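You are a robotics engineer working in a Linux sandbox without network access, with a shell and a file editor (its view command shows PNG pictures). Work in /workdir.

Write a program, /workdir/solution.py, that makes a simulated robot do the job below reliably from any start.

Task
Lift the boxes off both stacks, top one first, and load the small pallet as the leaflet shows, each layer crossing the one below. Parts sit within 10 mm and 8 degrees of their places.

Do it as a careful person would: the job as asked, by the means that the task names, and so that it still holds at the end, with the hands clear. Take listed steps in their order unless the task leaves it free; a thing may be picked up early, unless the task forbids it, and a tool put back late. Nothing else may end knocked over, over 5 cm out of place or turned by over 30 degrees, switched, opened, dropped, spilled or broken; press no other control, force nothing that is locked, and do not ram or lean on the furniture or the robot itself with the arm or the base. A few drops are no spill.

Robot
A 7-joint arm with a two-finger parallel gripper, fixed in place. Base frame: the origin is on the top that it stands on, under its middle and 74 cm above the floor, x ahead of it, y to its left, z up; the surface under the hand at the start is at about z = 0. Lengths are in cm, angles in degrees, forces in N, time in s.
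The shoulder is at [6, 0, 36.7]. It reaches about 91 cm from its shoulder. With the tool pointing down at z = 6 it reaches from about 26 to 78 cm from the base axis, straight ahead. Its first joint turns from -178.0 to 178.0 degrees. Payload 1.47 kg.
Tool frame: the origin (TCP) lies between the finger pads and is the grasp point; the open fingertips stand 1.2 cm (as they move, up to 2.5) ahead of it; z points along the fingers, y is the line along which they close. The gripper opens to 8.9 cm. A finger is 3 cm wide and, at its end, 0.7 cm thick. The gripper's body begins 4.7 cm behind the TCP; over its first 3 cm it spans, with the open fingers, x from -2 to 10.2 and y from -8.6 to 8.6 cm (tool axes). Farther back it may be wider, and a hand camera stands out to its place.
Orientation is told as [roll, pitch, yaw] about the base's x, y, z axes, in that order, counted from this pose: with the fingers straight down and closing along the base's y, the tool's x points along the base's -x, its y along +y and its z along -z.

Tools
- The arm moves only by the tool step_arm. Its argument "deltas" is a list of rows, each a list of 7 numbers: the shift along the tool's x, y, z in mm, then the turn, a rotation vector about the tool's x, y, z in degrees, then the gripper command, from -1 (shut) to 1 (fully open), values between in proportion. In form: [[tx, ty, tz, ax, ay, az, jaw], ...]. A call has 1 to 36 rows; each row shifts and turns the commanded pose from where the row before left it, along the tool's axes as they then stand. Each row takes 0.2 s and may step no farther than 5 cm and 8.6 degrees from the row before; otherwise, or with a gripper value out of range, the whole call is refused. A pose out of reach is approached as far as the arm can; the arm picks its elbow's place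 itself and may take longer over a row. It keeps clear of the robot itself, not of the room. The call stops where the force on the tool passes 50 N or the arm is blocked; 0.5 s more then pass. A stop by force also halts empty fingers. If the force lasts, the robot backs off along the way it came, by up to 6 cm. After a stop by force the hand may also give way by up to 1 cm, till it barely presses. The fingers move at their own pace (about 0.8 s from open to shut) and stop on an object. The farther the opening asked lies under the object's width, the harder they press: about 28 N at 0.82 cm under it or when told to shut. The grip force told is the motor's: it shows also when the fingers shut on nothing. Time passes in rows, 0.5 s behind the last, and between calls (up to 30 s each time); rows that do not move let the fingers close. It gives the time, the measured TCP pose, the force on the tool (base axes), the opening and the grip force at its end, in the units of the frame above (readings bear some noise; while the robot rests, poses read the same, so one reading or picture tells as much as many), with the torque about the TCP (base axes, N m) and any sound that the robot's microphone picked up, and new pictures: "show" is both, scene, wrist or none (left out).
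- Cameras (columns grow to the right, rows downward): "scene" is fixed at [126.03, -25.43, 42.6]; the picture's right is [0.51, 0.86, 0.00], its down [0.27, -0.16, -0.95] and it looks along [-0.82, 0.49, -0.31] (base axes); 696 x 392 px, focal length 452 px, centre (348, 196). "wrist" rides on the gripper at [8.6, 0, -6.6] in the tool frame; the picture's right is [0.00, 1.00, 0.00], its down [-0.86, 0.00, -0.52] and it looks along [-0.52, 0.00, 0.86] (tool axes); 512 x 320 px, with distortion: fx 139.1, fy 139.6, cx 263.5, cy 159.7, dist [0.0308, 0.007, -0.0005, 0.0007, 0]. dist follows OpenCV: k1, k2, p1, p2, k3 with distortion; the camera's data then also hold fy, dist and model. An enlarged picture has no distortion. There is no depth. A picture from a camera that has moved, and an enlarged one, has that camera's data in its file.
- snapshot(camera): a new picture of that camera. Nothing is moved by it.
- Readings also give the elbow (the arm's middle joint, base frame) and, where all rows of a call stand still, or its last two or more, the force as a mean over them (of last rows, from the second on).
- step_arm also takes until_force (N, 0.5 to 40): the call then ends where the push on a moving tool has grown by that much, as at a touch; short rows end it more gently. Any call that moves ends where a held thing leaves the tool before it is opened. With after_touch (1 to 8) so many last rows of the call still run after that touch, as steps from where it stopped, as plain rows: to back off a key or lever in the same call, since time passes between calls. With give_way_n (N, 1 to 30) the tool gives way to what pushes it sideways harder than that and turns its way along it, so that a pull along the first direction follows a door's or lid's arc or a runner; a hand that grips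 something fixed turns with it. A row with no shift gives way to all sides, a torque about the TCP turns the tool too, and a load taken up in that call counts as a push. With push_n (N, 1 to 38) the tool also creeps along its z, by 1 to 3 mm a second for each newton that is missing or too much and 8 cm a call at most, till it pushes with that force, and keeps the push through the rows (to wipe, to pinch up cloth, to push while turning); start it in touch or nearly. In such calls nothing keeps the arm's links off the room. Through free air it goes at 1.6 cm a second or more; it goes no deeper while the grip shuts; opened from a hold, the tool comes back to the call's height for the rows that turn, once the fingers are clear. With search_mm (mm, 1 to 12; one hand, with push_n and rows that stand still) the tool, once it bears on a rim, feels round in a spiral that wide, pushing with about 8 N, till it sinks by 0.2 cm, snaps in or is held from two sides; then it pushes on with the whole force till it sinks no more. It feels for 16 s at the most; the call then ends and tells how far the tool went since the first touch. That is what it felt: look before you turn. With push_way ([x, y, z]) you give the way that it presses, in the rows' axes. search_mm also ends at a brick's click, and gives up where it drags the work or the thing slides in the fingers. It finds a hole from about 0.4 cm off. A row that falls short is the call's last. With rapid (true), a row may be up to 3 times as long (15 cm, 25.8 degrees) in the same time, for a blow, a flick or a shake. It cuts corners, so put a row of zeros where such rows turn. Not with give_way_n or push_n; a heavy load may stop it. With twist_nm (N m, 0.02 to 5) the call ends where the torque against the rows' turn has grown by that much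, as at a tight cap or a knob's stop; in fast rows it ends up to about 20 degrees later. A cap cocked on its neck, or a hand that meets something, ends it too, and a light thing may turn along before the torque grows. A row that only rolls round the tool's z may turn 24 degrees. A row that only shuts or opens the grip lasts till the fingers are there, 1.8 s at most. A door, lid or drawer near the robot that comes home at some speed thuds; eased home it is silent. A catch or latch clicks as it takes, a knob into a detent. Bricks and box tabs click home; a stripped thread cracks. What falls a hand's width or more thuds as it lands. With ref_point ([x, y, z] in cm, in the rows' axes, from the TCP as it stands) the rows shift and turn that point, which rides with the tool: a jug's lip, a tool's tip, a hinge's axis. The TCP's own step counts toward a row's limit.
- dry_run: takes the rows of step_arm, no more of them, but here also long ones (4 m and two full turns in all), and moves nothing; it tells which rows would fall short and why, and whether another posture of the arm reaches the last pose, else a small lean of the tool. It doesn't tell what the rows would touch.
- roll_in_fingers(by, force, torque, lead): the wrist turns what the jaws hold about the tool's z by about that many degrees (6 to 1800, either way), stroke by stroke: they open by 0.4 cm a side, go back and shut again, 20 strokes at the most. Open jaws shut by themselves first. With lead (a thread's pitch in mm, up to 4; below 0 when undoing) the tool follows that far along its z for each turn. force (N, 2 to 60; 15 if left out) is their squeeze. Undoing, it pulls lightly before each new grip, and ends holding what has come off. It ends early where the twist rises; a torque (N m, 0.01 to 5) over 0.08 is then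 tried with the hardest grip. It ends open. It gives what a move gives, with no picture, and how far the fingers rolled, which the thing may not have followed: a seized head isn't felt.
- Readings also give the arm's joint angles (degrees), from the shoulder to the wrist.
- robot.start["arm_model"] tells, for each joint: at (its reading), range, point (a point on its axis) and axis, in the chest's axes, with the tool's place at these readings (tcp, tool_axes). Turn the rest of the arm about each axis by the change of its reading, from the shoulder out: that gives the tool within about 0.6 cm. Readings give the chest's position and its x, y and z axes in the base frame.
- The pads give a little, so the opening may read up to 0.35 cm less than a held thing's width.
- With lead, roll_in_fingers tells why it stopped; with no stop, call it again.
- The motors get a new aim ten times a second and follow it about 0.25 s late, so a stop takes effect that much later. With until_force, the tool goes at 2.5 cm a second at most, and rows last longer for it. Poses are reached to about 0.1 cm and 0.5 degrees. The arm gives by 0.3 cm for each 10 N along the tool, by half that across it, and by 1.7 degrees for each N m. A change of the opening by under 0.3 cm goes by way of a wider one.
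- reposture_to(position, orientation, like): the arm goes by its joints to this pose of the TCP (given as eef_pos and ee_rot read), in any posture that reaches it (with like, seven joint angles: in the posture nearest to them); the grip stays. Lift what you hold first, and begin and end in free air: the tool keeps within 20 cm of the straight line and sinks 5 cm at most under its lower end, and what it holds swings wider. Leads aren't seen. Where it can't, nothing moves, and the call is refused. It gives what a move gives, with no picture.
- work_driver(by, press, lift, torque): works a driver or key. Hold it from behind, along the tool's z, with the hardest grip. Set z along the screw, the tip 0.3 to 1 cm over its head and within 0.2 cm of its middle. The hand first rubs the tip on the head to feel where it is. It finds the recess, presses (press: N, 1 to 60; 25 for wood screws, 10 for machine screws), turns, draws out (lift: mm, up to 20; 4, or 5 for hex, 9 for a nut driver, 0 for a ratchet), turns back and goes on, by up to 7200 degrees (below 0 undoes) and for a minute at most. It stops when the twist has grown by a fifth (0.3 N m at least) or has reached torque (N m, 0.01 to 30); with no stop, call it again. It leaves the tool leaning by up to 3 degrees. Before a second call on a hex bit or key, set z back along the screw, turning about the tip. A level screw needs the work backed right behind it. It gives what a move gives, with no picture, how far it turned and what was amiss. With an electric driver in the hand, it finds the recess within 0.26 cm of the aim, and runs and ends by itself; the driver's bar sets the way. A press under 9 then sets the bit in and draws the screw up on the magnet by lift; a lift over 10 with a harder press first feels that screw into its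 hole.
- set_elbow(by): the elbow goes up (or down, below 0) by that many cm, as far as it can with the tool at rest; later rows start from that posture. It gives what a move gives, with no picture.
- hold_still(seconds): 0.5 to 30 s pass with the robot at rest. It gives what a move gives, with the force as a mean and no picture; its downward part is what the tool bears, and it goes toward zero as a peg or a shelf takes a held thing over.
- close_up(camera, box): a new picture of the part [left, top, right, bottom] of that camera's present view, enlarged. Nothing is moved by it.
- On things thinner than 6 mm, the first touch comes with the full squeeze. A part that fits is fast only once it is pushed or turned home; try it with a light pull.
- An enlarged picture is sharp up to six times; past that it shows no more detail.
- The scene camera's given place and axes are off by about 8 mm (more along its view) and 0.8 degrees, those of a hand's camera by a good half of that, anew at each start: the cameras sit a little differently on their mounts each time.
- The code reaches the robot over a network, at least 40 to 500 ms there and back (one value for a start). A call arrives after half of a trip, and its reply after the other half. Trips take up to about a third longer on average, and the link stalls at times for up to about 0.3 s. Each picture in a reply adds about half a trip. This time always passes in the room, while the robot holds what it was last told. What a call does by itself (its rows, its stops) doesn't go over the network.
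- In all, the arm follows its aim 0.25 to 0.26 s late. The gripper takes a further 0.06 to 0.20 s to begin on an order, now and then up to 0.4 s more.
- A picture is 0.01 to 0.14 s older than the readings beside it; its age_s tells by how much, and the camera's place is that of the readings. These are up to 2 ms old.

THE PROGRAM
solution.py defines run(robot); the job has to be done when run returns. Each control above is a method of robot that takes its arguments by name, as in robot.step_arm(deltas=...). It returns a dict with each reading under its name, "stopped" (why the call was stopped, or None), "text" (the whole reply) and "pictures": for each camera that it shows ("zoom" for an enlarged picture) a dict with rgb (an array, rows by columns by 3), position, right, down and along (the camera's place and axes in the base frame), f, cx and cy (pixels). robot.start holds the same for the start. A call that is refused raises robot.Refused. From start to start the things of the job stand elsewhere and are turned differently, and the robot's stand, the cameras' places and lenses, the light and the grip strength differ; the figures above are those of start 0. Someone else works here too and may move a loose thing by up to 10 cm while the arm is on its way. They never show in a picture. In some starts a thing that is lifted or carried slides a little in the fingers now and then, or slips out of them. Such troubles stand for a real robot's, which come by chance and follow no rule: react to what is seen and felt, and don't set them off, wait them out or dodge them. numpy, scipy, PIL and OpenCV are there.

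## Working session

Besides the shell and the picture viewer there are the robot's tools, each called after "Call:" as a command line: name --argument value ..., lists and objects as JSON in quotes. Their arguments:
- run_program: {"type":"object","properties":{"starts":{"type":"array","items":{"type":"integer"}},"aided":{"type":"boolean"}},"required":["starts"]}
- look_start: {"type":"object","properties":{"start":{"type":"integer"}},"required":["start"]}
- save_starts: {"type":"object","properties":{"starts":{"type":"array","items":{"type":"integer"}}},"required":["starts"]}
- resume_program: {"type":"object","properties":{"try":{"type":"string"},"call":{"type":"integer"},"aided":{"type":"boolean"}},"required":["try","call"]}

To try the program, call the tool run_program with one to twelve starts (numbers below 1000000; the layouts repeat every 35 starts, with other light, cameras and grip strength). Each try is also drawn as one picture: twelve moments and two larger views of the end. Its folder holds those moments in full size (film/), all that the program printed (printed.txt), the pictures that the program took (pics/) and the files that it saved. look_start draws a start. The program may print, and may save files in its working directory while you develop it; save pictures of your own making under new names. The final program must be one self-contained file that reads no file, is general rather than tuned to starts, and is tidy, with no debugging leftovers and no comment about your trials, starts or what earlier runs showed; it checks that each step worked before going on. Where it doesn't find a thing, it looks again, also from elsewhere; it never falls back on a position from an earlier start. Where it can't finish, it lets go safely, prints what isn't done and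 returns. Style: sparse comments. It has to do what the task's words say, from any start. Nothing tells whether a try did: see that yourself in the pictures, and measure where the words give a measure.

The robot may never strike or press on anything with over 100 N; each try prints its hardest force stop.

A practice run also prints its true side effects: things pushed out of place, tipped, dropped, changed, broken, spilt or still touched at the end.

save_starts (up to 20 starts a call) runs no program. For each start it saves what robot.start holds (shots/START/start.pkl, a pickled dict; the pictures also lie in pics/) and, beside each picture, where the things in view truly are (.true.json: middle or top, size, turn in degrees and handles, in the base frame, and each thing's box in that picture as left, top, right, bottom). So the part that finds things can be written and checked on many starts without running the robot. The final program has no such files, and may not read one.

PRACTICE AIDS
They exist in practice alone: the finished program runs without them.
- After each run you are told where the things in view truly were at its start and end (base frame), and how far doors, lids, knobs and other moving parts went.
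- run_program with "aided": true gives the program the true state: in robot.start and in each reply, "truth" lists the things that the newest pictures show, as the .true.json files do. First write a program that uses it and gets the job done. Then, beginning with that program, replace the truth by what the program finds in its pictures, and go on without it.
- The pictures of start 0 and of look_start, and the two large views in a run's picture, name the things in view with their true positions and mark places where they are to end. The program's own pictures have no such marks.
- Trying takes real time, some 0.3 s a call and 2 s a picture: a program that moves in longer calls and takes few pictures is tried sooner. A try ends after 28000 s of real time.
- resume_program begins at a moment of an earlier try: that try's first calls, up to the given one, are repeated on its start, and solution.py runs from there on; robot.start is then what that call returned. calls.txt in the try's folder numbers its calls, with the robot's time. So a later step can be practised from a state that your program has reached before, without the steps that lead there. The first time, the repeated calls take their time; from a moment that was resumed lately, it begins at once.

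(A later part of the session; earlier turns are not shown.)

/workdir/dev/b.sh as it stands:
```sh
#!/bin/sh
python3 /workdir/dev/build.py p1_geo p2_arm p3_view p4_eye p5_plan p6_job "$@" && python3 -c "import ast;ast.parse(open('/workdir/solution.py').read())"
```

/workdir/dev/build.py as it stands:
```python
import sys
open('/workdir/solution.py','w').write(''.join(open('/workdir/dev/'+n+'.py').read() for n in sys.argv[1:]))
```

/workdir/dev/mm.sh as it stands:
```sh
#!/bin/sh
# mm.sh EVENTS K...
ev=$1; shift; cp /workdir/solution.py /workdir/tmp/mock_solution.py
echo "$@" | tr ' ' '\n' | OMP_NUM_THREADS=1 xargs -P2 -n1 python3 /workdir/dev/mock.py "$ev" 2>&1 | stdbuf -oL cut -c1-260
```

```bash
cd /workdir; cat dev/p4_eye.py dev/p5_plan.py
```

```text
# ---------------------------------------------------------------- finding things

class Eye:
    SURE = 0.6

    def __init__(self, arm, room):
        self.arm, self.room, self.camera = arm, room, Camera()
        self.views, self.just_found = [], None

    def look(self):
        rows, columns = self.arm.robot.start['pictures']['wrist']['rgb'].shape[:2]
        picture = self.arm.robot.close_up(camera='wrist', box=[0, 0, columns, rows])['pictures']['zoom']
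        return View(picture, self.camera, self.arm.pose, self.arm.opening)

    def look_at(self, point, distance, twist=0):
        """A list with one view from above the point, or with none where the arm can't get there."""
        arm = self.arm
        for slant in (0, 12, -12, 24, -24, 36, -36):
            pose = (shift(*point) @ turn('z', bearing(point)) @ turn('y', -slant) @ turn('z', twist)
                    @ shift(-7, 0, distance) @ turn('y', -15) @ turn('z', 180) @ DOWN)
            within_reach = 2 < arm.model.spare_reach(pose) < 38 and radius(pose[:3, 3]) >= 25
            if not within_reach or pose[2, 3] < self.room.skyline() + 6:
                continue
            _, trails = arm.options([[pose]])
            ease = arm.model.ease(trails, self.room, hand_spheres(OPEN))
            for i in np.argsort(np.abs(trails[:, 0, 2]) / 50 - np.minimum(ease, 4)):
                if ease[i] > 1 and arm.travel(trails[i, 0]):
                    return [self.look()]
        return []

    def sweep(self, point):
        """Views of the point, and then of ever more of the table around it."""
        yield from self.look_at(point * (1, 1, 0), 48)
        for reach, twist, angle in itertools.product((50, 72, 32), (0, 90), (-35, 35, 0)):
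            yield from self.look_at(around(point, angle, reach), 48, twist)

    def vacant(self, points):
        gaps = [block.distance(points - (0, 0, 1)) for block in self.room.blocks()]
        return (radius(points) < 92) & (self.room.table.distance(points) < 0) & (np.min(gaps, 0) > -0.1)

    def survey(self):
        pallet = self.find_pallet()
        self.room.things.append(pallet)
        for angle in (-35, 35):
            self.views += self.look_at(around(pallet.centre, angle, 52), 48)
        self.map_table(pallet)
        wide, = self.find(Block('wide', shift(z=16.9)), 1, pallet.centre)
        self.room.things += self.columns_under(wide)
        tops = self.find_columns(pallet.centre)
        blocks = [pallet, wide, *tops]
        adjust(blocks, [(view, block, *view.edges(block, 0.3, self.room.blocks(block)))
                        for view in self.views for block in blocks], camera=self.camera)

    def find_pallet(self):
        """Finds the pallet, and from several views of it how the camera sits on its mount."""
        for first in self.sweep(around(self.arm.pose[:3, 3], 0, 48)):
            self.camera.balance(first.image)
            for score, pallet in scan(Block('pallet', shift(z=1.55)), [first], STAND, self.vacant)[:1]:
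                if score < self.SURE:
                    continue
                self.views, seen = [first], []
                for twist in (90, 0, -90):
                    self.views += self.look_at(pallet.centre, 32, twist)
                for view in self.views:
                    own = Block('pallet', pallet.pose)
                    if locate(own, [view], STAND, (2, 2, 4)) > self.SURE:
                        seen.append((view, pallet, *view.edges(own, 0.3, STAND)))
                if len(seen) > 2:
                    adjust([pallet], seen, camera=self.camera)
                    return pallet
        raise Trouble('the pallet was not found')

    def find_leaflet(self, pallet):
        """A list with the leaflet, or with nothing if it doesn't stand on the table."""
        sheet, more = Block('leaflet', shift(z=13.3) @ turn('x', 60)), self.sweep(pallet.centre)
        for least in (self.SURE, self.SURE, 0.55, 0.5):
            found = scan(sheet, self.views, STAND, lambda points: pallet.distance(points) < 50)
            if found and found[0][0] > least:
                return [found[0][1]]
            self.views += itertools.islice(more, 2)
        return []

    def note_table(self, views):
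        for view in views:
            self.room.bare |= view.likeness(GROUND, 'table', STAND) > 0.6

    def map_table(self, pallet):
        """Finds the table's outline. The pallet lies square to it near the front, and a wall stands at the back."""
        leaflets, frame = self.find_leaflet(pallet), shift(z=-pallet.centre[2]) @ pallet.pose
        self.note_table(self.views)
        patches = ndimage.label(ndimage.binary_opening(self.room.bare, np.ones((3, 3))))[0]
        top = apply(inv(frame), GROUND[patches == np.bincount(patches[patches > 0]).argmax()])
        back = apply(inv(frame), leaflets[0].centre[None])[0, 1] if leaflets else (top.min(0) + top.max(0))[1] / 2
        if back < 0:
            frame, top = frame @ turn('z', 180), -top
        low, high = top.min(0), np.maximum(top.max(0), (0, abs(back) + 15, 0))
        self.room.table = Block('table', frame @ shift(*(low + high) / 2), high - low + (10, 0, 200))
        self.room.fixtures += [*leaflets, Block('wall', frame @ shift(0, high[1] + 5), (240, 10, 130))]

    def columns_under(self, wide):
        """The two columns run one way or the other: the table can't show through the right pair."""
        pairs = [[Block('brown', wide.pose @ turn('z', angle) @ shift(0, y, -4.9)) for y in (-4.65, 4.65)]
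                 for angle in (0, 90)]
        bodies = [np.array([apply(shift(z=height - 9.6) @ box.pose, box.skin((27, 12, 1)) * 0.97)
                            for box in pair for height in (0.1, 0.5, 1, 2, 4, 7, 10)]) for pair in pairs]
        beside = [(wide.pose @ turn('z', angle) @ shift(22))[:3, 3] * (1, 1, 0) for angle in range(0, 360, 90)]
        blue = np.zeros(2)
        for views in itertools.chain([self.views], (self.look_at(point, 34) for point in sorted(beside, key=radius))):
            blue += [sum((view.blueness(points, STAND) > 0.1).sum() for view in views) for points in bodies]
            likely = blue < 2 * blue.min() + 10
            if not likely.all():
                break
        tops = [top for pair in itertools.compress(pairs, likely) for top in pair]
        return [box for top in tops for box in [top, *self.column_under(top)]]

    @staticmethod
    def column_under(top):
        return [Block(kind, shift(z=-4.8 * level) @ top.pose) for level, kind in enumerate(LAYERS) if level]

    def find_columns(self, point):
        tops = self.find(Block('brown', shift(z=12)), 2, point)
        for top in tops:
            self.room.things += self.column_under(top)
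        return tops

    def uncover(self, point):
        """Enters the columns that the wide box has stood on."""
        self.room.things = [thing for thing in self.room.things
                            if thing.kind not in LAYERS or np.linalg.norm((thing.centre - point)[:2]) > 8]
        self.views = []
        self.find_columns(point)

    def find(self, shape, count, point):
        """Picks things like the shape out from afar, checks each from close by and enters it in the room."""
        found, more = [], self.sweep(point)
        while True:
            hits = scan(shape, self.views[-8:], self.room.blocks(), self.vacant) if self.views else []
            for score, block in hits[:count + 1]:
                if score > 0.5 and self.vacant(block.centre) and (self.check(block) or self.check(block, 90)):
                    self.room.things.append(block)
                    found.append(block)
                    if len(found) == count:
                        return found
            self.views.append(next(more, None))
            if self.views[-1] is None:
                raise Trouble(f'a {shape.kind} box was not found')

    def look_down(self, point, distance, twist=0, offsets=((0, 6), (0, -6))):
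        """Views from above the point and a little aside of it."""
        distance, frame = max(distance, self.room.skyline() + 10 - point[2]), turn('z', bearing(point))[:3, :2]
        views = [view for offset in offsets for view in self.look_at(point + frame @ offset, distance, twist)]
        self.note_table(views)
        return views

    def look_round(self, point):
        return self.look_down(point, 22, offsets=((0, 14), (13, 4), (2, -14), (-13, -3), (0, 0)))

    def check(self, box, twist=0, least=SURE):
        views = self.look_down(box.centre, 20 + box.half[1], twist)
        self.views += views
        return bool(views) and self.confirm(box, views, least)

    def confirm(self, box, views, least=SURE):
        """Tells whether the box shows about where it is thought to be, and if so puts its pose right."""
        seen, others = Block(box.kind, box.pose), self.room.blocks(box)
        fits = [(locate(seen, views, others), seen)]
        for along in (-6, -3, 3, 6) if fits[0][0] < 0.85 else ():
            slid = Block(box.kind, seen.pose @ shift(along))
            fits.append((locate(slid, views, others) - 0.05, slid))
        score, seen = best_of(fits)
        if score > least:
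            box.pose = seen.pose
        return score > least

    def recover(self, box):
        """Finds a box again that may have been moved or have fallen."""
        self.views, self.just_found = [], box
        if tilt_of(box.pose) < 1 and self.check(box, least=0.85):
            return
        for offset in (0, 0), (0, 22), (0, -22), (20, 0), (-20, 0):
            point = box.centre + turn('z', bearing(box.centre))[:3, :2] @ offset
            views = self.look_round(point)
            score, seen = hunt(box, views, self.room, point, 26) if views else (0, box)
            if score > 0.5:
                if np.linalg.norm((seen.centre - point)[:2]) > 6:
                    views = self.look_round(seen.centre) or views
                score, seen = hunt(box, views, self.room, seen.centre, 4)
            if score > self.SURE:
                return self.enter(box, seen, views)
        self.just_found = None
        raise Trouble(f'a {box.kind} box was not found')

    def enter(self, box, seen, views):
        """Takes over the pose in which a lost box was seen; what it stood on may have gone along."""
        below, before = self.room.beneath(box), box.pose
        floors = np.array([0] + [thing.top for thing in self.room.things if thing is not box]) + box.half[2]
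        level = floors[np.abs(floors - seen.centre[2]).argmin()]
        box.pose = shift(*seen.centre[:2], level) @ turn('z', yaw_of(seen.pose))
        if steps_needed(box.pose, seen.pose, 0.8, 8) > 1 or not self.confirm(box, views):
            box.pose = seen.pose
        elif self.room.distance(apply(box.pose, box.skin((5, 3, 1)) * 0.5 - (0, 0, 3)), [box]).min() > 0.3:
            for thing in below:
                thing.pose = box.pose @ inv(before) @ thing.pose

    def face(self, kind, pose, size, anywhere=False):
        """The true pose of a face that should lie there, square to the fingers; None if it doesn't show.

        It may have slid down, and just after the grip it may lie anywhere along its length.
        """
        def guess(x=0.0, down=0.0):
            moved = shift(z=-down) @ pose @ shift(x)
            beyond = apply(inv(moved), views[0].pose[None, :3, 3])[0, 0]
            return Block(kind, moved, size, np.sign(beyond) * (abs(beyond) > size[0] / 2 + 1.5))

        views = [self.look()]
        same, near = guess(), guess()
        fits = [(support(same, views, []) + 0.08, same), (refine(near, views, [], HELD) + 0.04, near)]
        for x, down, slant, doubt in [(0, 0.8, 6, 0), (0, 2.2, 6, 0), (0, 0, 30, 0.04),
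                                      *((x, 0, 6, 0.07) for x in (-2, 2, -4.5, 4.5) if anywhere)]:
            if best_of(fits)[0] < 1 - doubt:
                off = guess(x, down)
                score = locate(off, views, [], (1.5 if x else 0.6, 1, slant), HELD)
                fits.append((score - doubt - 0.005 * min(tilt_of(inv(pose) @ off.pose), 10), off))
        score, seen = best_of(fits)
        return seen.pose @ shift(y=-(inv(pose) @ seen.pose)[1, 3]) if score > self.SURE else None


# ---------------------------------------------------------------- planning

class WideMove:
    """One way to take the wide box by an edge and to lay it down, far edge first.

    The box's frame is turned so that the hand comes along its x.
    """
    FACE = shift(-7) @ turn('z', 90) @ turn('x', -90)
    CREEP = 0.25   # the far edge slides on while the near one comes down

    def __init__(self, source, hold, place, tilt):
        self.source, self.hold, self.place, self.tilt = source, hold, place, tilt

    @property
    def depth(self):
        return 9.5 + apply(self.hold, np.array([[x, 0, tip_ahead(5)] for x in (-1.5, 1.5)]))[:, 0].max()

    @property
    def take(self):
        return self.source @ self.hold

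    @property
    def before(self):
        return self.take @ shift(z=-self.depth - 3)

    @property
    def land(self):
        return self.tipped(self.tilt) @ self.hold

    def tipped(self, angle):
        return self.place @ shift(9.5 - self.CREEP, 0, -2.5) @ turn('y', angle) @ shift(-9.5, 0, 2.5)

    def opened(self, pose, opening, before=5):
        """The pose that leaves the lower fingertip where it is while the hand opens."""
        upward = np.sign(self.hold[2, 1]) * (opening - before) / 2
        return pose @ shift(0, upward, tip_ahead(before) - tip_ahead(opening))

    def lowering(self, pose):
        """The near edge goes down its arc on the lower finger, which then draws out."""
        height = self.depth * np.sin(np.radians(self.tilt)) + 0.9
        angles = np.linspace(self.tilt, np.degrees(np.arcsin(height / 19)), 5)
        arc = np.vstack([apply(self.tipped(angle), np.array([[-9.5, 0, -2.5]])) for angle in angles])
        stops = [shift(*(point - arc[0])) @ pose for point in arc[1:]]
        return stops + [shift(*(-(self.depth + 1.5) * self.place[:3, 0])) @ stops[-1]]

    @property
    def route(self):
        *_, low, out = self.lowering(self.opened(self.land, OPEN))
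        return [raised(self.before, 28), self.before, self.take, raised(self.take, 25),
                shift(z=12) @ self.land, self.land, low, out, raised(out, 22)]


def best_first(arm, choices, but, spheres=None, sideways=False):
    """Of (merit, route, label), those that the arm can follow: their labels and first postures, the best first."""
    if not choices:
        return []
    which, trails = arm.options([route for _, route, _ in choices], sideways)
    ease, motion = arm.model.ease(trails, arm.room, spheres, but), np.abs(np.diff(trails, axis=1)).sum((1, 2))
    merit = np.array([choices[i][0] for i in which]) + np.minimum(ease, 4) - motion / 400
    return [(choices[which[i]][2], trails[i, 0]) for i in np.argsort(-merit) if ease[i] > 0.5]


def plan_wide(arm, room, box, place):
    hand, choices = hand_spheres(OPEN), []
    for side, skew, roll in itertools.product(range(0, 360, 90), (0, -20, 20, -38, 38), (-90, 90)):
        source = box.pose @ turn('z', side)
        depths = np.arange(2.6 - 1.5 * abs(np.sin(np.radians(skew))), 1.3, -0.1)
        holds = np.array([shift(depth - 9.5) @ turn('z', skew) @ shift(-tip_ahead(5)) @ turn('y', 90) @ turn('z', roll)
                          for depth in depths])
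        lower_tip = np.array([[x, -np.sign(roll) * 3.2, tip_ahead(5), 0] for x in (-1.5, 0, 1.5)])
        fits = np.minimum(room.clearance(source @ holds, lower_tip, [box]) + 0.3,
                          room.clearance(source @ holds, hand[BEHIND_PADS])) > 0.7
        if not fits.any():
            continue
        depth, hold = depths[fits][0], holds[fits][0]
        laden = np.vstack([hand[BEHIND_PADS], np.pad(apply(inv(hold), box.skin((5, 5, 2))), ((0, 0), (0, 1)))])
        for heading, tilt in itertools.product(range(0, 360, 90), (24, 33, 42)):
            move = WideMove(source, hold, place @ turn('z', heading), tilt)
            route = move.route
            if arm.model.spare_reach(np.array(route)).min() < 0.5:
                continue
            gap = min(room.clearance(line(*route[:2]), hand).min(),
                      room.clearance(line(*route[1:4]), hand[BEHIND_PADS], [box]).min(),
                      room.clearance(line(*route[3:6], count=7), laden, [box, *room.of_kind('pallet')]).min(),
                      room.clearance(line(*route[5:]), hand[BEHIND_PADS], [box]).min())
            if gap > 0.5:
                choices.append((2 * min(gap, 2) + 2 * depth - abs(skew) / 30 - tilt / 15, route, move))
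    return best_first(arm, sorted(choices, key=lambda choice: -choice[0])[:60], [box], sideways=True)


def plan_sliding(arm, room, box, pushes):
    """Ways to slide a box: the wide one with the flanks of the fingers, a carton with their tips on its top.

    A push is told by its merit, the place where the touched point is to end (x leads the way) and its length.
    """
    openings, leans, choices = (OPEN, 6, 3.5) if box.kind == 'wide' else (3.5,), (0, 20, 40, 52, 60), []
    for (merit, point, length), opening, lean, flip in itertools.product(pushes, openings, leans, (0, 180)):
        hand, depth = hand_spheres(opening), 3.4 - lean / 28 if box.kind == 'wide' else 0
        end = point @ turn('y', lean) @ shift(-1.5, 0, tip_ahead(opening) - depth) @ turn('z', flip) @ DOWN
        start = shift(*(-(length + 1 - lean / 120) * point[:3, 0])) @ end
        route = [arm.at_height(start, room.skyline() + 4), shift(z=4) @ start, start, end]
        gap = min(room.clearance(line(*route), hand, [box]).min(),
                  room.clearance(line(*route[:3]), hand[BEHIND_PADS]).min())
        if gap > 0.6 and arm.model.spare_reach(np.array(route)).min() > 0.3:
            choices.append((merit + min(gap, 2) + opening / 2 - lean / 20, route, (opening, *route[1:])))
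    return best_first(arm, choices, [box], hand_spheres(OPEN)[HOUSING])


def plan_centring(arm, room, box, place):
    """The wide box is pushed on the side that sticks out most."""
    pushes = []
    for side in range(0, 360, 90):
        frame = place @ turn('z', side)
        seen = inv(frame) @ box.pose
        excess = 4.8 * abs(np.sin(np.radians(wrap(yaw_of(seen), 90)))) - seen[0, 3]
        pushes += [(10 * excess, frame @ shift(-9.5, seen[1, 3], 2.5), excess)] * int(excess > 0.25)
    return plan_sliding(arm, room, box, pushes)


def plan_dragging(arm, room, box):
    """A carton on the table is drawn to where the hand has more room or more reach."""
    def gap(way, height=2.6):
        return room.distance(apply(box.pose, box.skin((9, 5, 3))) * (1, 1, 0) + way + (0, 0, height), [box]).min()

    def comfort(way):
        return gap(way) + min(gap(way, 12), 9) / 2 - max(0, abs(radius(box.centre + way) - 52) - 20)

    pushes = []
    for heading, length in itertools.product(range(0, 360, 30), (3, 5, 8, 12)):
        frame = shift(*box.centre[:2], box.top) @ turn('z', yaw_of(box.pose) + heading)
        way = length * frame[:3, 0]
        gain, narrowest = comfort(way) - comfort(0) - length / 10, min(gap(way * i / 6) for i in range(7))
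        if gain > 0.5 and narrowest > min(gap(0) - 0.2, 0.5) and room.table.distance(box.centre + way) < -10:
            pushes += [(gain - 2 * ahead, frame @ shift(ahead + length), length) for ahead in (0, 1, 2, 4)
                       if box.distance((frame @ shift(ahead + 1, 0, -1))[:3, 3]) < 0]
    return plan_sliding(arm, room, box, sorted(pushes, key=lambda push: -push[0])[:50]) if box.top < 6 else []


def slots(pallet, kind):
    if kind == 'wide':
        return [pallet.pose @ shift(z=4.05)]
    corner = shift(LAYERS[kind] * (5.6 + GAP) / 2, (13 + GAP) / 2, 4.15 + 4.8 * ORDER.index(kind))
    return [pallet.pose @ turn('z', angle) @ corner for angle in range(0, 360, 90)]


def misfit(box, place):
    """Up to 1 counts as well placed."""
    angle = wrap(yaw_of(box.pose) - yaw_of(place), 90 if box.kind == 'wide' else 180)
    return max(np.linalg.norm(box.centre - place[:3, 3]) / 0.45, abs(angle) / 3.5, tilt_of(box.pose) / 6)


class Grip:
    """A way to take a carton that has this side up: off its middle, pitched along it, rolled across it."""

    def __init__(self, side, offset, flip, pitch, roll):
        self.frame, self.offset, self.roll, self.hand = inv(side), offset, roll, np.sign(roll) or 1
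        self.length, self.breadth, self.height = np.abs(side[:3, :3]) @ CARTON
        self.lean = turn('y', pitch) @ turn('z', flip) @ DOWN
        deepest, slope = 4.2 - 1.5 * np.sin(np.radians(abs(pitch))), np.radians(abs(roll))
        self.overlap = min(3.2, deepest * np.cos(slope) - self.breadth * np.sin(slope))
        weak = max(0, 2.4 - self.overlap)
        self.cost = abs(offset) * (0.5 + 2 * weak) + (pitch / 25) ** 2 + abs(pitch) / 30 + abs(roll) / 3 + 3 * weak
        self.slant, self.opening = (pitch, roll), np.clip(self.width(roll) + 1.7, RELEASE, OPEN)
        self.pads = hand_spheres(self.opening)[PADS]
        self.take, self.hold = self.pose(roll), self.pose(0)
        self.lifted = shift(*(self.frame[:3, 1:3] @ (-roll / 16, 2.5))) @ self.take

    def width(self, roll):
        return (self.breadth + self.overlap * np.sin(np.radians(abs(roll)))) / np.cos(np.radians(roll))

    def pose(self, roll):
        """The tool in the carton's frame. A carton taken aslant swings flat about its upper edge."""
        width = self.width(roll)
        return (self.frame @ shift(self.offset, self.hand * self.breadth / 2, self.height / 2) @ turn('x', roll)
                @ shift(0, -self.hand * width / 2, -self.overlap) @ self.lean @ shift(z=-tip_ahead(width)))

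    def held(self, opening):
        rolls = np.linspace(0, abs(self.roll), 9)
        return self.pose(self.hand * np.interp(opening + 0.05, self.width(rolls), rolls))

    def suits(self, box):
        """It has to bear the carton's torque, and the camera has to see an upright carton's top."""
        farthest = min(5.4 * self.overlap / WEIGHTS[box.kind], self.length / 2 - 1.5)
        return (self.overlap > 0.55 and abs(self.offset) < farthest
                and (box.tumbled or apply(self.hold, CAMERA)[0, 2] > 4.4))


@functools.cache
def grips_for(side):
    ways = itertools.product((0, 90) if side > 3 else (0,), either_way(1.8, 3, 4.5), (0, 180),
                             either_way(15, 30, 45), either_way(8, 14, 19, 23, 26, 29, 32))
    return [Grip(turn('z', across) @ SIDES[side], *way) for across, *way in ways]


def carry_height(room, box, start, end):
    """How high the middle of the carton has to pass over what lies along its way."""
    way = np.array([(*point, z) for point in np.linspace(start[:2, 3], end[:2, 3], 16) for z in range(2, 28, 4)])
    near = [block.top for block in room.blocks(box) if block.top < 35 and block.distance(way).min() < 9]
    return max(max(near, default=0) + (9.5 if box.tumbled else 4.9), start[2, 3] + 2.5, end[2, 3] + 2.5)


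def plan_carton(arm, room, box, places):
    """Ways to bring the carton to one of the places, the best first: the grip, the place and the first posture."""
    if not places:
        return []
    sides = np.flatnonzero(SIDES[:, 2, :3] @ box.pose[2, :3] > 0.55) if box.tumbled else [0]
    grips = [grip for side in sides for grip in grips_for(side) if grip.suits(box)]
    takes, holds = box.pose @ np.array([grip.take for grip in grips]), np.array([grip.hold for grip in grips])
    hand = hand_spheres(OPEN)

    def strain(poses, backs, pads):
        but = [box] + [thing for thing in room.things if thing.top < poses[0, 2, 3] - 1 and not box.tumbled]
        held = [] if poses is takes else [box]
        gap = np.min([np.minimum(room.clearance(poses @ shift(z=-back), pads, but) + 0.4,
                                 room.clearance(poses @ shift(z=-back), hand[BEHIND_PADS], held))
                      for back in backs], 0)
        spare = arm.model.spare_reach(poses)
        return np.where((gap > 0.6) & (spare > 0.3) & (poses[:, 2, 2] < -0.4),
                        3 * np.maximum(0, 1.5 - gap) + np.maximum(0, 2 - spare) + np.maximum(0, spare - 42), np.inf)

    ends = [place @ turn('z', end) for place in places for end in (0, 180)]
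    twists = [abs(wrap(yaw_of(end) - bearing(end[:3, 3]) - yaw_of(box.pose) + bearing(box.centre))) for end in ends]
    inboard = takes[:, :3, 0] @ turn('z', bearing(box.centre))[:3, 0] < -0.5
    costs = np.array([strain(end @ holds, [0], hand_spheres(RELEASE)[PADS]) + twist / 120
                      + (radius(box.centre) > FAR) * radius(end[:3, 3]) / 4 for end, twist in zip(ends, twists)])
    costs += strain(takes, [0, 4, 8], np.array([grip.pads for grip in grips]))
    costs += [grip.cost + 3 * box.balked.count(grip.slant) for grip in grips] + inboard
    costs[costs > np.sort(costs, axis=0)[1]] = np.inf
    order = np.argsort(costs, axis=None)[:min(np.isfinite(costs).sum(), 400)]
    found = []
    for first in range(0, len(order), 25):
        batch, routes = list(zip(*np.unravel_index(order[first:first + 25], costs.shape))), []
        if found and found[0][0] < costs[batch[0]] + 0.5:
            break
        for e, g in batch:
            take, put, height = takes[g], ends[e] @ holds[g], carry_height(room, box, box.pose, ends[e])
            routes.append([arm.at_height(take @ shift(z=-8.5), room.skyline() + 4), take @ shift(z=-8.5), take,
                           arm.at_height(take, take[2, 3] + height - box.centre[2]),
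                           shift(z=height - ends[e][2, 3]) @ put, put, put @ shift(z=-8)])
        which, trails = arm.options(routes)
        for i, trail, ease in zip(which, trails, arm.model.ease(trails, room, hand[HOUSING], [box])):
            e, g = batch[i]
            if ease > 0.3:
                cost = costs[e, g] + 2 * max(0, 2.5 - ease) + np.abs(trail[:, [2, 6]]).max(0).sum() / 300
                found.append((cost, (grips[g], ends[e]), trail[0]))
        found.sort(key=lambda entry: entry[0])
    return [entry[1:] for entry in found]


def plan_setting_down(arm, room, box):
    """Ways to set a carton on the open table: upright, else on end where it can be righted next, else as it lies."""
    def rests(side):
        rise = shift(z=np.abs(side[2, :3]) @ box.half - box.half[2])
        return [place @ rise @ turn('z', angle) @ side for place in places for angle in range(0, 360, 90)]

    places, home = room.open_places(box), box.pose
    plans = plan_carton(arm, room, box, rests(SIDES[0]))
    if plans or not box.tumbled:
        return plans
    for on_end in rests(SIDES[4]):
        plans = plan_carton(arm, room, box, [on_end])
        box.pose = on_end
        leads_on = plans and plan_carton(arm, room, box, rests(SIDES[0]))
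        box.pose = home
        if leads_on:
            return plans
    as_it_lies = SIDES[(SIDES[:, 2, :3] @ home[2, :3]).argmax()]
    elsewhere = [pose for pose in rests(as_it_lies) if box.distance(pose[:3, 3]) > 5]
    return plan_carton(arm, room, box, elsewhere[:8]) or plan_carton(arm, room, box, elsewhere[8:])
```

```bash
cd /workdir; cat dev/x_dev.py; echo ------; cat dev/x_knock.py; echo -----; cat dev/x_drop.py; echo ----; cat dev/g.sh; ls runs/032_start339 runs/031_start339
```

```text
# DEV harness
import pickle, time, traceback
np.set_printoptions(precision=2, suppress=True, linewidth=250)
KIND={'wide':'wide','brow':'brown','whit':'white','gree':'green','smal':'pallet'}
class D: f=None; truth=[]; pics=[]; arm=None; fits=[]; last={}
def log(*a):
    print('%.0f'%D.arm.reading['clock'],*a,file=D.f,flush=True)
def truth_err(kind,pose,size=None):
    if kind=='wide' and size is not None and size[1]<3: pose=pose@inv(WideMove.FACE)
    T=[t for t in D.truth if KIND.get(t['name'][:4])==kind]
    if not T: return 'no truth'
    t=min(T,key=lambda t:np.linalg.norm(t['centre']-pose[:3,3]))
    e=pose[:3,3]-t['centre']
    return 'err %.2f %s yaw %.1f tilt %.0f/%s'%(np.linalg.norm(e),e,wrap(yaw_of(pose)-t['yaw'],90 if kind=='wide' else 180),tilt_of(pose),t['tilt'])
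_look=Eye.look
def look(self):
    rows, columns = self.arm.robot.start['pictures']['wrist']['rgb'].shape[:2]
    r=self.arm.robot.close_up(camera='wrist', box=[0, 0, columns, rows]); D.truth=r.get('truth',[])
    p=r['pictures']['zoom']; D.pics.append((p,self.arm.pose,self.arm.opening,D.truth,self.arm.reading['clock']))
    v=View(p,self.camera,self.arm.pose,self.arm.opening); v.n=len(D.pics)-1
    return v
Eye.look=look
_locate=locate
def locate(block,views,others,spans=(1.5,1.5,8),ways=FLAT):
    p0=block.pose; s=_locate(block,views,others,spans,ways)
    import sys
    who=sys._getframe(1).f_code.co_name
    if who!='scan' or s>0.5:
        d=difference(p0,block.pose)
        log('    %s<%s %s pic %s sup %.2f moved %s %s | %s'%(who,sys._getframe(2).f_code.co_name,block.kind,[v.n for v in views],s,d[0]@p0[:3,:3],d[1].round(0),truth_err(block.kind,block.pose,block.half) if who!='scan' else block.centre))
    if who!='scan':
        c=views[0].camera
        D.fits.append(dict(who=who+'<'+sys._getframe(2).f_code.co_name,kind=block.kind,size=2*block.half,start=p0,end=block.pose,pics=[v.n for v in views],others=[(o.kind,o.pose,2*o.half) for o in others],spans=spans,ways=ways,mount=c.mount,cast=c.cast,sup=s))
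    return s
_hunt=hunt
def hunt(box,views,room,point,span):
    s,b=_hunt(box,views,room,point,span); c=views[0].camera
    log('    hunt',box.kind,'pic',[v.n for v in views],'span',span,'score %.2f'%s,b.centre,'up',b.pose[2,:3],truth_err(b.kind,b.pose))
    D.fits.append(dict(who='hunt',kind=box.kind,size=2*box.half,start=shift(*point),end=b.pose,pics=[v.n for v in views],others=[(o.kind,o.pose,2*o.half) for o in room.blocks(box)],spans=span,ways=None,mount=c.mount,cast=c.cast,sup=s))
    return s,b
def traced(cls,name,describe=lambda *a:''):
    f=getattr(cls,name)
    def g(self,*a,**k):
        log(name,describe(self,*a))
        try: return f(self,*a,**k)
        except Trouble as e:
            if not getattr(e,'told',0):
                e.told=1; r=D.arm.reading; tb=traceback.extract_tb(e.__traceback__)
                log('!! TROUBLE',e,'|',[t.line[:60] for t in tb if t.name not in('g','go')][-1],r['eef_pos'],'o',r['opening'],'F',r['contact_force'],r.get('sound',''))
            raise
    setattr(cls,name,g)
traced(Job,'carry_carton',lambda s,b,g,p:'%s %s o%g R%d p%.0f -> %s q %s'%(b.kind,b.centre,g.offset,g.roll,np.degrees(np.arcsin(-g.lean[0,2])),p[:2,3],D.arm.joints[0].round().astype(int)))
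for n in("look_over","turn_carton",'carry_wide','push','drag','let_go','inspect','load_wide','load_layer'): traced(Job,n)
for n in('survey','recover','find','map_table'): traced(Eye,n)
_begin=Job.begin
def begin(self,plans):
    p=_begin(self,plans)
    if isinstance(p,WideMove): log('   wide plan depth %.1f tilt %d skew %.0f heading %.0f'%(p.depth,p.tilt,np.degrees(np.arctan2(p.hold[1,2],p.hold[0,2])),wrap(yaw_of(p.place)-yaw_of(self.pallet.pose))),D.arm.joints[0].round())
    return p
Job.begin=begin
_play=Arm.play
def play(self,poses,jaws=None,**k):
    ok=_play(self,poses,jaws,**k); r=self.reading
    if r.get('sound') or (not ok and k.get('until_force',9)>2.6): log('      stop:',(r['stopped'] or '')[:70],r['eef_pos'],'goal',poses[-1][:3,3],'F',r['contact_force'],'o',r['opening'],r.get('sound') or '')
    return ok
Arm.play=play
_init=Job.__init__
class Spy:
    def __init__(s,r): s.r=r
    def __getattr__(s,n): return getattr(s.r,n)
    def reposture_to(s,**k):
        try: return s.r.reposture_to(**k)
        except s.r.Refused as e:
            log('      refused',str(e)[:200],D.arm.joints[0].round(),np.round(k['like']),np.round(k['position'])); raise
def init(self,robot):
    _init(self,Spy(robot)); D.arm=self.arm; D.job=self
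Job.__init__=init
def verdict(robot):
    T={}
    for src in [p[3] for p in D.pics[:8]]+[robot.snapshot(camera='scene').get('truth',[])]:
        for t in src:
            if 'pallet' in t['name'][:12] and 'leaf' not in t['name']: T['pallet']=t
    if not T: return
    pal=Block('pallet',shift(*T['pallet']['centre'])@turn('z',T['pallet']['yaw'])); out=[]
    S=robot.snapshot(camera='scene').get('truth',[])+robot.snapshot(camera='wrist').get('truth',[])
    for kind in ORDER:
        places=[pal.pose@shift(z=4.05)] if kind=='wide' else [s@shift(-LAYERS[kind]*0.125,-0.125) for s in slots(pal,kind)]
        seen=[t for t in S if KIND.get(t['name'][:4])==kind]; es=[]
        for p in places:
            t=min(seen,key=lambda t:np.linalg.norm(t['centre']-p[:3,3]),default=None)
            es.append('-' if t is None else '%.2f/%.0f'%(np.linalg.norm((t['centre']-p[:3,3])[:2])+max(0,abs(t['centre'][2]-p[2,3])-.3),abs(wrap(t['yaw']-yaw_of(p),90 if kind=='wide' else 180))+t['tilt']))
        out.append(kind[0]+' '+' '.join(es))
    log('VERDICT pallet',(D.job.pallet.centre-pal.centre)[:2],' | '.join(out))
_run=run
def run(robot):
    D.f=open('log.txt','w'); D.pics=[]; D.fits=[]; t=time.process_time()
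    try: _run(robot)
    except Exception as e: log(traceback.format_exc()); print('CRASH',repr(e)[:100])
    finally:
        try: verdict(robot)
        except Exception as e: log('no verdict',repr(e))
        c=D.job.eye.camera; log('END cpu %.0f pics %d'%(time.process_time()-t,len(D.pics)),D.job.undone,'mount',*difference(np.eye(4),c.mount),'cast',c.cast,[(b.kind,b.centre,2*b.half) for b in D.job.room.fixtures[2:]+[D.job.room.table]])
        pickle.dump((D.pics,D.fits),open('pics.pkl','wb'))
_choose=Job.choose
def choose(self,tasks):
    r=self.room; D.nstate=getattr(D,'nstate',0)+1
    if any(b.tumbled or b.top<6 and b.kind!='green' for b,_ in tasks):
        B=lambda b:(b.kind,b.pose,2*b.half)
        pickle.dump(dict(q=self.arm.joints,aim=self.arm.aim,things=[B(b) for b in r.things],fix=[B(b) for b in r.fixtures],table=B(r.table),bare=r.bare,tasks=[(r.things.index(b),p) for b,p in tasks],start={k:v for k,v in self.arm.robot.start.items() if k not in('pictures','truth')}),open('state%d.pkl'%self.arm.reading['clock'],'wb'))
    return _choose(self,tasks)
Job.choose=choose
_cu=Eye.columns_under
def columns_under(self,wide):
    n=len(D.pics); r=_cu(self,wide); log('   columns',len(r),'extra pics',len(D.pics)-n,truth_err('brown',r[0].pose)); return r
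Eye.columns_under=columns_under
------


# DEV: shoves the top of the load and lets a carton fall, to practise the mending
_lay=Job.lay
def lay(self,put,outside):
    arm=self.arm; self.k=getattr(self,'k',0)+1; seed=int(abs(arm.robot.start['eef_pos'][0]*100))
    if self.k not in (1+seed%3,6+seed//3%2): return _lay(self,put,outside)
    out=outside[:3,3]/np.linalg.norm(outside[:3,3])
    if self.k<5:
        arm.move(shift(z=-2)@put,step=0.5,until_force=3); arm.move(shift(z=-0.2)@arm.aim,shift(*(-1.5*out))@shift(z=-0.2)@arm.aim,step=0.3)
    else:
        arm.move(shift(*(3*out))@shift(z=-2)@put,step=0.5,until_force=3); arm.move(shift(z=-0.3)@arm.aim,shift(*(1.3*out))@shift(z=-0.3)@arm.aim,step=0.3)
    arm.go(shift(z=5)@arm.aim); arm.move(shift(*(5.5*out))@raised(put,put[2,3]+5)); arm.grip(OPEN); arm.move(shift(z=6)@arm.aim); arm.grip(0); log('DROPPED at edge')
    raise Trouble('dropped for practice')
Job.lay=lay
-----


# DEV: lays some cartons down tumbled, to practise the righting
_pick=Job.pick
SCEN={}
def pick(self,box,grip,place):
    h=_pick(self,box,grip,place); arm=self.arm
    if box.tumbled or getattr(box,'done',0): return h
    box.done=1; self.n=getattr(self,'n',0)+1
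    seed=int(abs(arm.robot.start['eef_pos'][0]*100)); rng=np.random.default_rng(seed+self.n)
    if self.n not in (1+seed%4,5+seed//4%4,9+seed//16%4): return h
    spots=self.room.open_places(box)
    if not spots: log('no spot'); return h
    mode=rng.choice(['side','side','end','high'])
    spot=spots[0]@turn('z',rng.uniform(-60,60)); hold=grip.held(arm.opening); found=None
    if mode=='high':   # beside the load
        d=(box.centre-self.pallet.centre)*(1,1,0); spot=shift(*(self.pallet.centre*(1,1,0)+d/np.linalg.norm(d)*rng.uniform(9,14)),)@shift(z=h-3)@turn('z',yaw_of(box.pose))
        cands=[spot@hold]
    else:
        cands=[shift(z=6 if mode=='side' else 7)@spot@turn('z',z)@(turn('x',s*58) if mode=='side' else turn('y',s*72))@hold for z in (0,90,180,270) for s in (1,-1)]
    for c in sorted(cands,key=lambda c:steps_needed(arm.aim,c,99,1)):
        route=[raised(arm.aim,30),raised(c,32),c]; tr,miss=arm.model.follow(arm.joints,np.array([route]))
        if miss[0]<0.2 and arm.model.ease(tr,self.room,hand_spheres(6),[box])[0]>0.7: found=route; break
    if found is None: log('no drop route',mode); return h
    arm.go(*found,step=2.5); arm.grip(OPEN); arm.go(raised(arm.aim@shift(z=-5),24),step=2); arm.grip(0); log('DROPPED',mode,box.kind,c[:3,3])
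    box.pose=shift(*c[:2,3],box.centre[2])@turn('z',yaw_of(box.pose))
    raise Trouble('dropped for practice')
Job.pick=pick
----
#!/bin/sh
for r in /workdir/runs/$1*; do echo "== $(basename $r) refused $(grep -c refused $r/log.txt) carries $(grep -c ' carry_carton ' $r/log.txt) $(cat $r/printed.txt | head -2)"; grep -E "!!|stop:|END|Trace| push |VERDICT" $r/log.txt | sed 's/ mount.*//' | cut -c1-${2:-200} | head -${3:-14}; done
runs/031_start339:
calls.txt
film
film.png
log.txt
pics
pics.pkl
printed.txt
solution.py

runs/032_start339:
calls.txt
film
film.png
pics
printed.txt
solution.py
```

```bash
cd /workdir; ls -la runs/031_start339 runs/032_start339 | head -40; cat runs/032_start339/printed.txt; head -5 runs/032_start339/calls.txt | cut -c1-200; tail -3 runs/032_start339/calls.txt | cut -c1-200; wc -l runs/032_start339/solution.py; diff runs/032_start339/solution.py tmp/solution_run030.py | head; cat dev/mock.py
```

```text
runs/031_start339:
total 42012
drwxr-xr-x   4 agent agent     4096 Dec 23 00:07 .
drwxr-xr-x 122 agent agent     4096 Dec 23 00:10 ..
-rw-r--r--   1 agent agent     6886 Jan  1  1970 calls.txt
drwxr-xr-x   2 agent agent     4096 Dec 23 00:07 film
-rw-r--r--   1 agent agent  1288308 Jan  1  1970 film.png
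-rw-r--r--   1 agent agent    15842 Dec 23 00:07 log.txt
drwxr-xr-x   2 agent agent     4096 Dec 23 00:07 pics
-rw-r--r--   1 agent agent 41596914 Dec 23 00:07 pics.pkl
-rw-r--r--   1 agent agent        0 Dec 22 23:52 printed.txt
-rw-r--r--   1 agent agent    86150 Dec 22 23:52 solution.py

runs/032_start339:
total 1232
drwxr-xr-x   4 agent agent    4096 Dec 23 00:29 .
drwxr-xr-x 122 agent agent    4096 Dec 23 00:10 ..
-rw-r--r--   1 agent agent    7827 Jan  1  1970 calls.txt
drwxr-xr-x   2 agent agent    4096 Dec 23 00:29 film
-rw-r--r--   1 agent agent 1227117 Jan  1  1970 film.png
drwxr-xr-x   2 agent agent    4096 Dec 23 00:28 pics
-rw-r--r--   1 agent agent     354 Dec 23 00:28 printed.txt
-rw-r--r--   1 agent agent     310 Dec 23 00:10 solution.py
{'clock': 823.0, 'eef_pos': [-26.0, -43.47, 19.57], 'ee_rot': [43.0, -7.5, 85.9], 'opening': 0.04, 'contact_force': [0.9, -0.4, -0.2], 'stopped': 'stopped in row 13: the held thing left the tool; the commanded pose is now the measured one', 'sound': None, 'joint angles': [-89.8, 24.1, -25.6, 119.2, -52.1, 42.8, 19.0]}
[([-40.9, -50.7, 2.8], 26.0, 90)]
1 2.6 s reposture_to
2 2.7 s close_up
3 15.3 s reposture_to
4 15.4 s close_up
5 18.4 s reposture_to
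359 819.9 s step_arm
360 823.0 s step_arm
361 823.0 s snapshot
5 runs/032_start339/solution.py
0a1,1568
> """Loads the small pallet as its leaflet shows: the wide box, then three crossed pinwheels.
> 
> Lengths are in cm, angles in degrees, poses are 4 x 4 matrices in the base frame.
> """
> import contextlib
> import functools
> import itertools
> 
> import cv2
"""Crude kinematic stand-in with a ray-cast camera, to exercise rarely used paths offline."""
import sys,pickle,time,os,traceback
import numpy as np
src=open('/workdir/tmp/mock_solution.py').read(); exec(src); exec(open('/workdir/dev/x_layouts.py').read())
COL={'wide':(190,175,130),'brown':(180,142,95),'white':(215,215,208),'green':(68,122,85),'pallet':(170,158,134),'leaflet':(200,200,192),'table':(75,103,126),'plate':(40,40,42),'wall':(130,140,148)}
NAME={'wide':'wide flat','brown':'brown g','white':'white c','green':'green f','pallet':'small pallet'}
class Mock:
    class Refused(Exception): pass
    def __init__(s,k,seed,events):
        s.rng=np.random.default_rng(seed); s.start=pickle.load(open(f'/workdir/shots/{k}/start.pkl','rb')); s.K=Kinematics(s.start); T=LAYOUTS[k]
        s.things=[Block(KIND[t['name'][:4]],shift(*t['centre'])@turn('z',t['yaw'])) for t in T if t['name'][:4] in KIND]
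        s.pal=P=[t for t in s.things if t.kind=='pallet'][0]; bench=s.bench=shift(*P.centre[:2])@turn('z',yaw_of(P.pose)); L=[t for t in T if 'leaflet' in t['name']]
        lp=shift(*L[0]['centre'][:2])@turn('z',L[0]['yaw']) if L else bench@shift(16,30)
        s.fix=[Block('leaflet',lp@shift(0,-1.5,13.3)@turn('x',60)),Block('wall',bench@shift(0,61),(240,10,130)),Block('table',bench@shift(-2,16,-2),(140,80,4))]
        s.q=np.array([s.start['joint angles']],float); s.aim=s.tool; s.open=OPEN; s.held=None; s.clock=0; s.events=dict(events); s.picks=0; s.notes=[]; s.due=None; s.worst=9
    tool=property(lambda s:s.K.forward(s.q)[0][0])
    def read(s,stopped=None,**k):
        t=s.tool; return dict(eef_pos=t[:3,3].round(2).tolist(),ee_rot=Rotation.from_matrix((t@DOWN)[:3,:3]).as_euler('xyz',degrees=True).tolist(),opening=s.open,stopped=stopped,text='',clock=s.clock,contact_force=[0,0,0],truth=[dict(name=NAME[b.kind],centre=b.centre.copy(),yaw=yaw_of(b.pose),tilt=round(tilt_of(b.pose))) for b in s.things],**{'joint angles':s.q[0].tolist()},**k)
    def gap(s,pts,but): return np.min([b.distance(pts) for b in s.things+s.fix if b not in but],0)
    def drop(s,b,roll=0):
        b.pose=b.pose@turn('x',roll); side=SIDES[(SIDES[:,2,:3]@b.pose[2,:3]).argmax()]; b.pose=shift(*b.centre)@turn('z',yaw_of(b.pose@inv(side)))@side
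        h=np.abs(b.pose[2,:3])@b.half
        for _ in range(60):
            pts=apply(b.pose,b.skin((9,5,5))*0.97)*(1,1,0); under=[(t.top,t) for t in s.things if t is not b and t.centre[2]<b.centre[2] and t.distance(pts+(0,0,t.centre[2])).min()<0]
            top,t=max(under,key=lambda u:u[0],default=(0,None))
            if t is None or min(u.distance(np.append(b.centre[:2],u.centre[2])) for z,u in under if z>top-0.5)<0.6: break
            d=(b.centre-t.centre)*(1,1,0); b.pose=shift(*d/np.linalg.norm(d)*0.5)@b.pose
        b.pose=shift(z=top+h-b.centre[2])@b.pose
    def jaws(s,w):
        t=s.tool
        if s.held and w>s.open+0.2:
            b=s.held[0]; s.held=None
            if b.kind=='wide' and tilt_of(b.pose)>5:
                far=apply(b.pose,b.skin((3,3,2))); c=apply(b.pose,np.array([[0,0,-2.5]]))[0]; low=far[np.argsort(far[:,2])[:3]].mean(0); d=(c-low)*(1,1,0); b.pose=shift(*(low+d/np.linalg.norm(d)*9.25+s.rng.normal(0,.3,3)+(0,0,3)))@turn('z',yaw_of(shift()@b.pose)); s.ghost=b
            s.drop(b)
        if s.held: return
        if w<3:
            for b in s.things:
                p=apply(t,np.array([[0,y,tip_ahead(6)-0.3] for y in np.linspace(-s.open/2,s.open/2,41)])); ins=b.distance(p)<0
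                if b.kind!='pallet' and ins.any() and not(ins[0] or ins[-1]):
                    ax=np.abs(t[:3,1]@b.pose[:3,:3]).argmax(); y=b.pose[:3,ax]*np.sign(b.pose[:3,ax]@t[:3,1]); R=np.eye(4); R[:3,:3]=Rotation.align_vectors([t[:3,1]],[y])[0].as_matrix()
                    c=b.centre.copy(); pose=shift(*c)@R@shift(*-c)@b.pose; rel=inv(t)@pose; rel[1,3]=0; s.held=(b,rel); s.open=2*b.half[ax]; s.picks+=1; s.due=s.events.pop(s.picks,None); s.since=0; s.lifted=False; return
        s.open=w
    ghost=None
    def put(s,pose):
        s.q=s.K.approach(s.q,pose[None],8)[0]
        if s.held: s.held[0].pose=s.tool@s.held[1]
    def touch(s):
        h=hand_spheres(s.open); but=[s.held[0]] if s.held else [s.ghost]; pts=apply(s.tool,h[:,:3]); g=(s.gap(pts,but)-h[:,3]).min()
        if s.held and s.lifted: b=s.held[0]; g=min(g,s.gap(apply(b.pose,b.skin((14,7,2))),but).min())
        return g
    def step_arm(s,deltas,until_force=None,push_n=None,push_way=None):
        assert 1<=len(deltas)<=36
        for r in deltas:
            assert np.linalg.norm(r[:3])<=50 and np.linalg.norm(r[3:6])<=8.6 and abs(r[6])<=1.0001,r
            a=s.aim; b=a@nudge(np.r_[np.array(r[:3])/10,r[3:6]]); s.jaws((r[6]+1)/2*OPEN); n=int(np.linalg.norm(r[:3])/(1.5 if until_force else 15))+1; s.clock+=0.2
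            for i in range(n):
                g0=s.touch() if until_force else 0; p0=s.tool; s.aim=between(a,b,(i+1)/n); s.put(s.aim); d=(s.tool-p0)[:3,3]
                if s.held: s.since+=np.linalg.norm(d); s.lifted|=s.since>6
                if (push_n or until_force and until_force>=12) and not s.held and abs(d[2])<0.05:
                    h=hand_spheres(s.open); pts=apply(s.tool,h[:,:3])
                    for t in s.things:
                        if t.kind!='pallet' and (t.distance(pts)-h[:,3]).min()<0.05: t.pose=shift(*d[:2])@t.pose
                    continue
                g=s.touch()
                if until_force and g<-0.03 and g<g0: return s.read('force')
                if g<-0.5 and not until_force and s.worst>g+0.3: s.worst=g; s.notes.append('HIT %.1f at %.0fs'%(g,s.clock))
            if s.held and s.due and s.since>s.due[1]:
                e,_,*a=s.due; s.due=None; box=s.held[0]; s.notes.append('%s %s at %.0fs'%(e,box.kind,s.clock))
                if e=='slide': s.held=(box,s.held[1]@shift(a[0],0,a[1])@turn('y',a[2]))
                else:
                    s.held=None; s.open=0.0; box.pose=shift(*s.rng.normal(0,1,2))@box.pose@turn('z',s.rng.normal(0,15)); s.drop(box,*a); s.notes[-1]+=' -> %s'%box.centre.round()
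        s.clock+=0.6; return s.read()
    def reposture_to(s,position,orientation,like):
        for q in np.linspace(s.q[0],like,12):
            s.q=q[None]
            if s.touch()<-0.3: s.notes.append('HIT swing %.0fs'%s.clock); break
        s.q=np.array([like]); s.aim=s.tool; s.clock+=2.5; s.ghost=None
        for b in s.things:
            if 'move' in s.events and b.kind=='green' and b.top<6 and s.picks>=s.events['move'] and b.distance(s.aim[:3,3]*(1,1,0))<8:
                old=b.pose
                for _ in range(50):
                    b.pose=shift(*(turn('z',s.rng.uniform(0,360))[:3,0]*s.rng.uniform(4,10)))@old@turn('z',s.rng.normal(0,10))
                    if s.gap(apply(b.pose,b.skin((9,5,1))),[b]).min()>0.5 and STAND[0].distance(apply(b.pose,b.skin())).min()>0.5 and radius(b.centre)<83: s.notes.append('moved to %s'%b.centre.round()); break
                else: b.pose=old
                del s.events['move']
        return s.read()
    def snapshot(s,camera): return s.read()
    def close_up(s,camera,box):
        t=s.tool; R=np.array([[0,1,0],[-.857,0,-.515],[-.515,0,.857]]).T; R=t[:3,:3]@R; e=apply(t,CAMERA)[0]; f=145.
        rays=plane(np.arange(512)-256.,np.arange(320)-160.,f).reshape(-1,3)@R.T; depth=np.full(len(rays),1e9); rgb=np.tile(np.float32([185,190,205]),(len(rays),1))
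        P=s.pal; parts=[b for b in s.things if b is not P]+s.fix+STAND[:1]+[Block('pallet',P.pose@shift(x,0,1.3),(3.2,20,0.5)) for x in np.linspace(-8.4,8.4,5)]+[Block('plate',P.pose@shift(z=-1),(19,19,1))]
        for b in parts:
            o=(e-b.centre)@b.pose[:3,:3]; r=(rays@b.pose[:3,:3]).T+1e-9; a,c=(-b.half-o)[:,None]/r,(b.half-o)[:,None]/r; near=np.minimum(a,c); t0=near.max(0); hit=(t0<np.maximum(a,c).min(0))&(t0>0)&(t0<depth)
            depth[hit]=t0[hit]; ax=near[:,hit].argmax(0); rgb[hit]=np.array(COL[b.kind])*(0.55+0.45*np.abs(b.pose[2,ax]))[:,None]
            if b.kind in LAYERS:
                p=o[:,None]+r[:,hit]*t0[hit]; along=np.where(ax==0,p[1],p[0]); half=np.where(ax==0,2.8,6.5); c=rgb[hit]
                c[(ax<2)&(np.abs(p[2]+1.83)<0.24)]=(230,230,230) if b.kind=='green' else (50,60,110)
                c[(ax<2)&(np.abs(p[2]-0.5)<0.6)&(np.abs(along)<half*.75)&(along%0.7<0.25)]=(230,230,230) if b.kind=='green' else (30,30,30); rgb[hit]=c
        im=cv2.GaussianBlur(rgb.reshape(320,512,3),(0,0),0.6)+s.rng.normal(0,1.5,(320,512,3))
        return s.read(pictures={'zoom':dict(rgb=im.clip(0,255).astype(np.uint8),position=e,right=R[:,0],down=R[:,1],along=R[:,2],f=f,cx=256.,cy=160.)})
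if __name__=='__main__':
    ev=eval(sys.argv[1])
    for k in map(int,sys.argv[2:]):
        os.makedirs(f'/workdir/tmp/m{k}',exist_ok=True); os.chdir(f'/workdir/tmp/m{k}'); rng=np.random.default_rng(k+int(os.environ.get('SEED',0))); t=time.time()
        m=Mock(k%35,k,ev(rng) if callable(ev) else ev); run(m); L=open('log.txt').read().splitlines()
        v=[l for l in L if 'VERDICT' in l]; worst=max(float(x.split('/')[0]) for x in v[0].split(']')[1].split() if '/' in x) if v else -1
        print(k,'%.0fs'%(time.time()-t),'worst %.2f'%worst,'troubles',sum('!!' in l for l in L),'push',sum(' push ' in l for l in L),m.notes,flush=True)
```

```bash
cd /workdir; sh dev/b.sh x_dev; awk 'length>120' dev/p*.py | wc -l; cd dev; time ./mm.sh "{3:('slip',12),7:('slip',25,90),'move':9}" 3 17 20 33
```

```text
0
Stopped: the white boxes do not sit at their places. Not done: loading the white, green boxes.
3 188s worst 37.86 troubles 26 push 1 ['slip brown at 132s -> [ 14. -30.  12.]', 'slip white at 277s -> [ 53. -30.   8.]']
17 244s worst 0.33 troubles 2 push 0 ['slip brown at 110s -> [36. 13. 12.]', 'slip white at 233s -> [74.  2.  3.]']
20 197s worst 0.28 troubles 2 push 0 ['slip brown at 113s -> [33. 13. 12.]', 'slip white at 236s -> [24. 57. 12.]']
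33 176s worst 0.20 troubles 2 push 1 ['slip brown at 125s -> [ 54. -33.  11.]', 'slip white at 222s -> [ 61. -42.  12.]']
real	7m1.723s
user	12m5.588s
sys	0m7.667s
```

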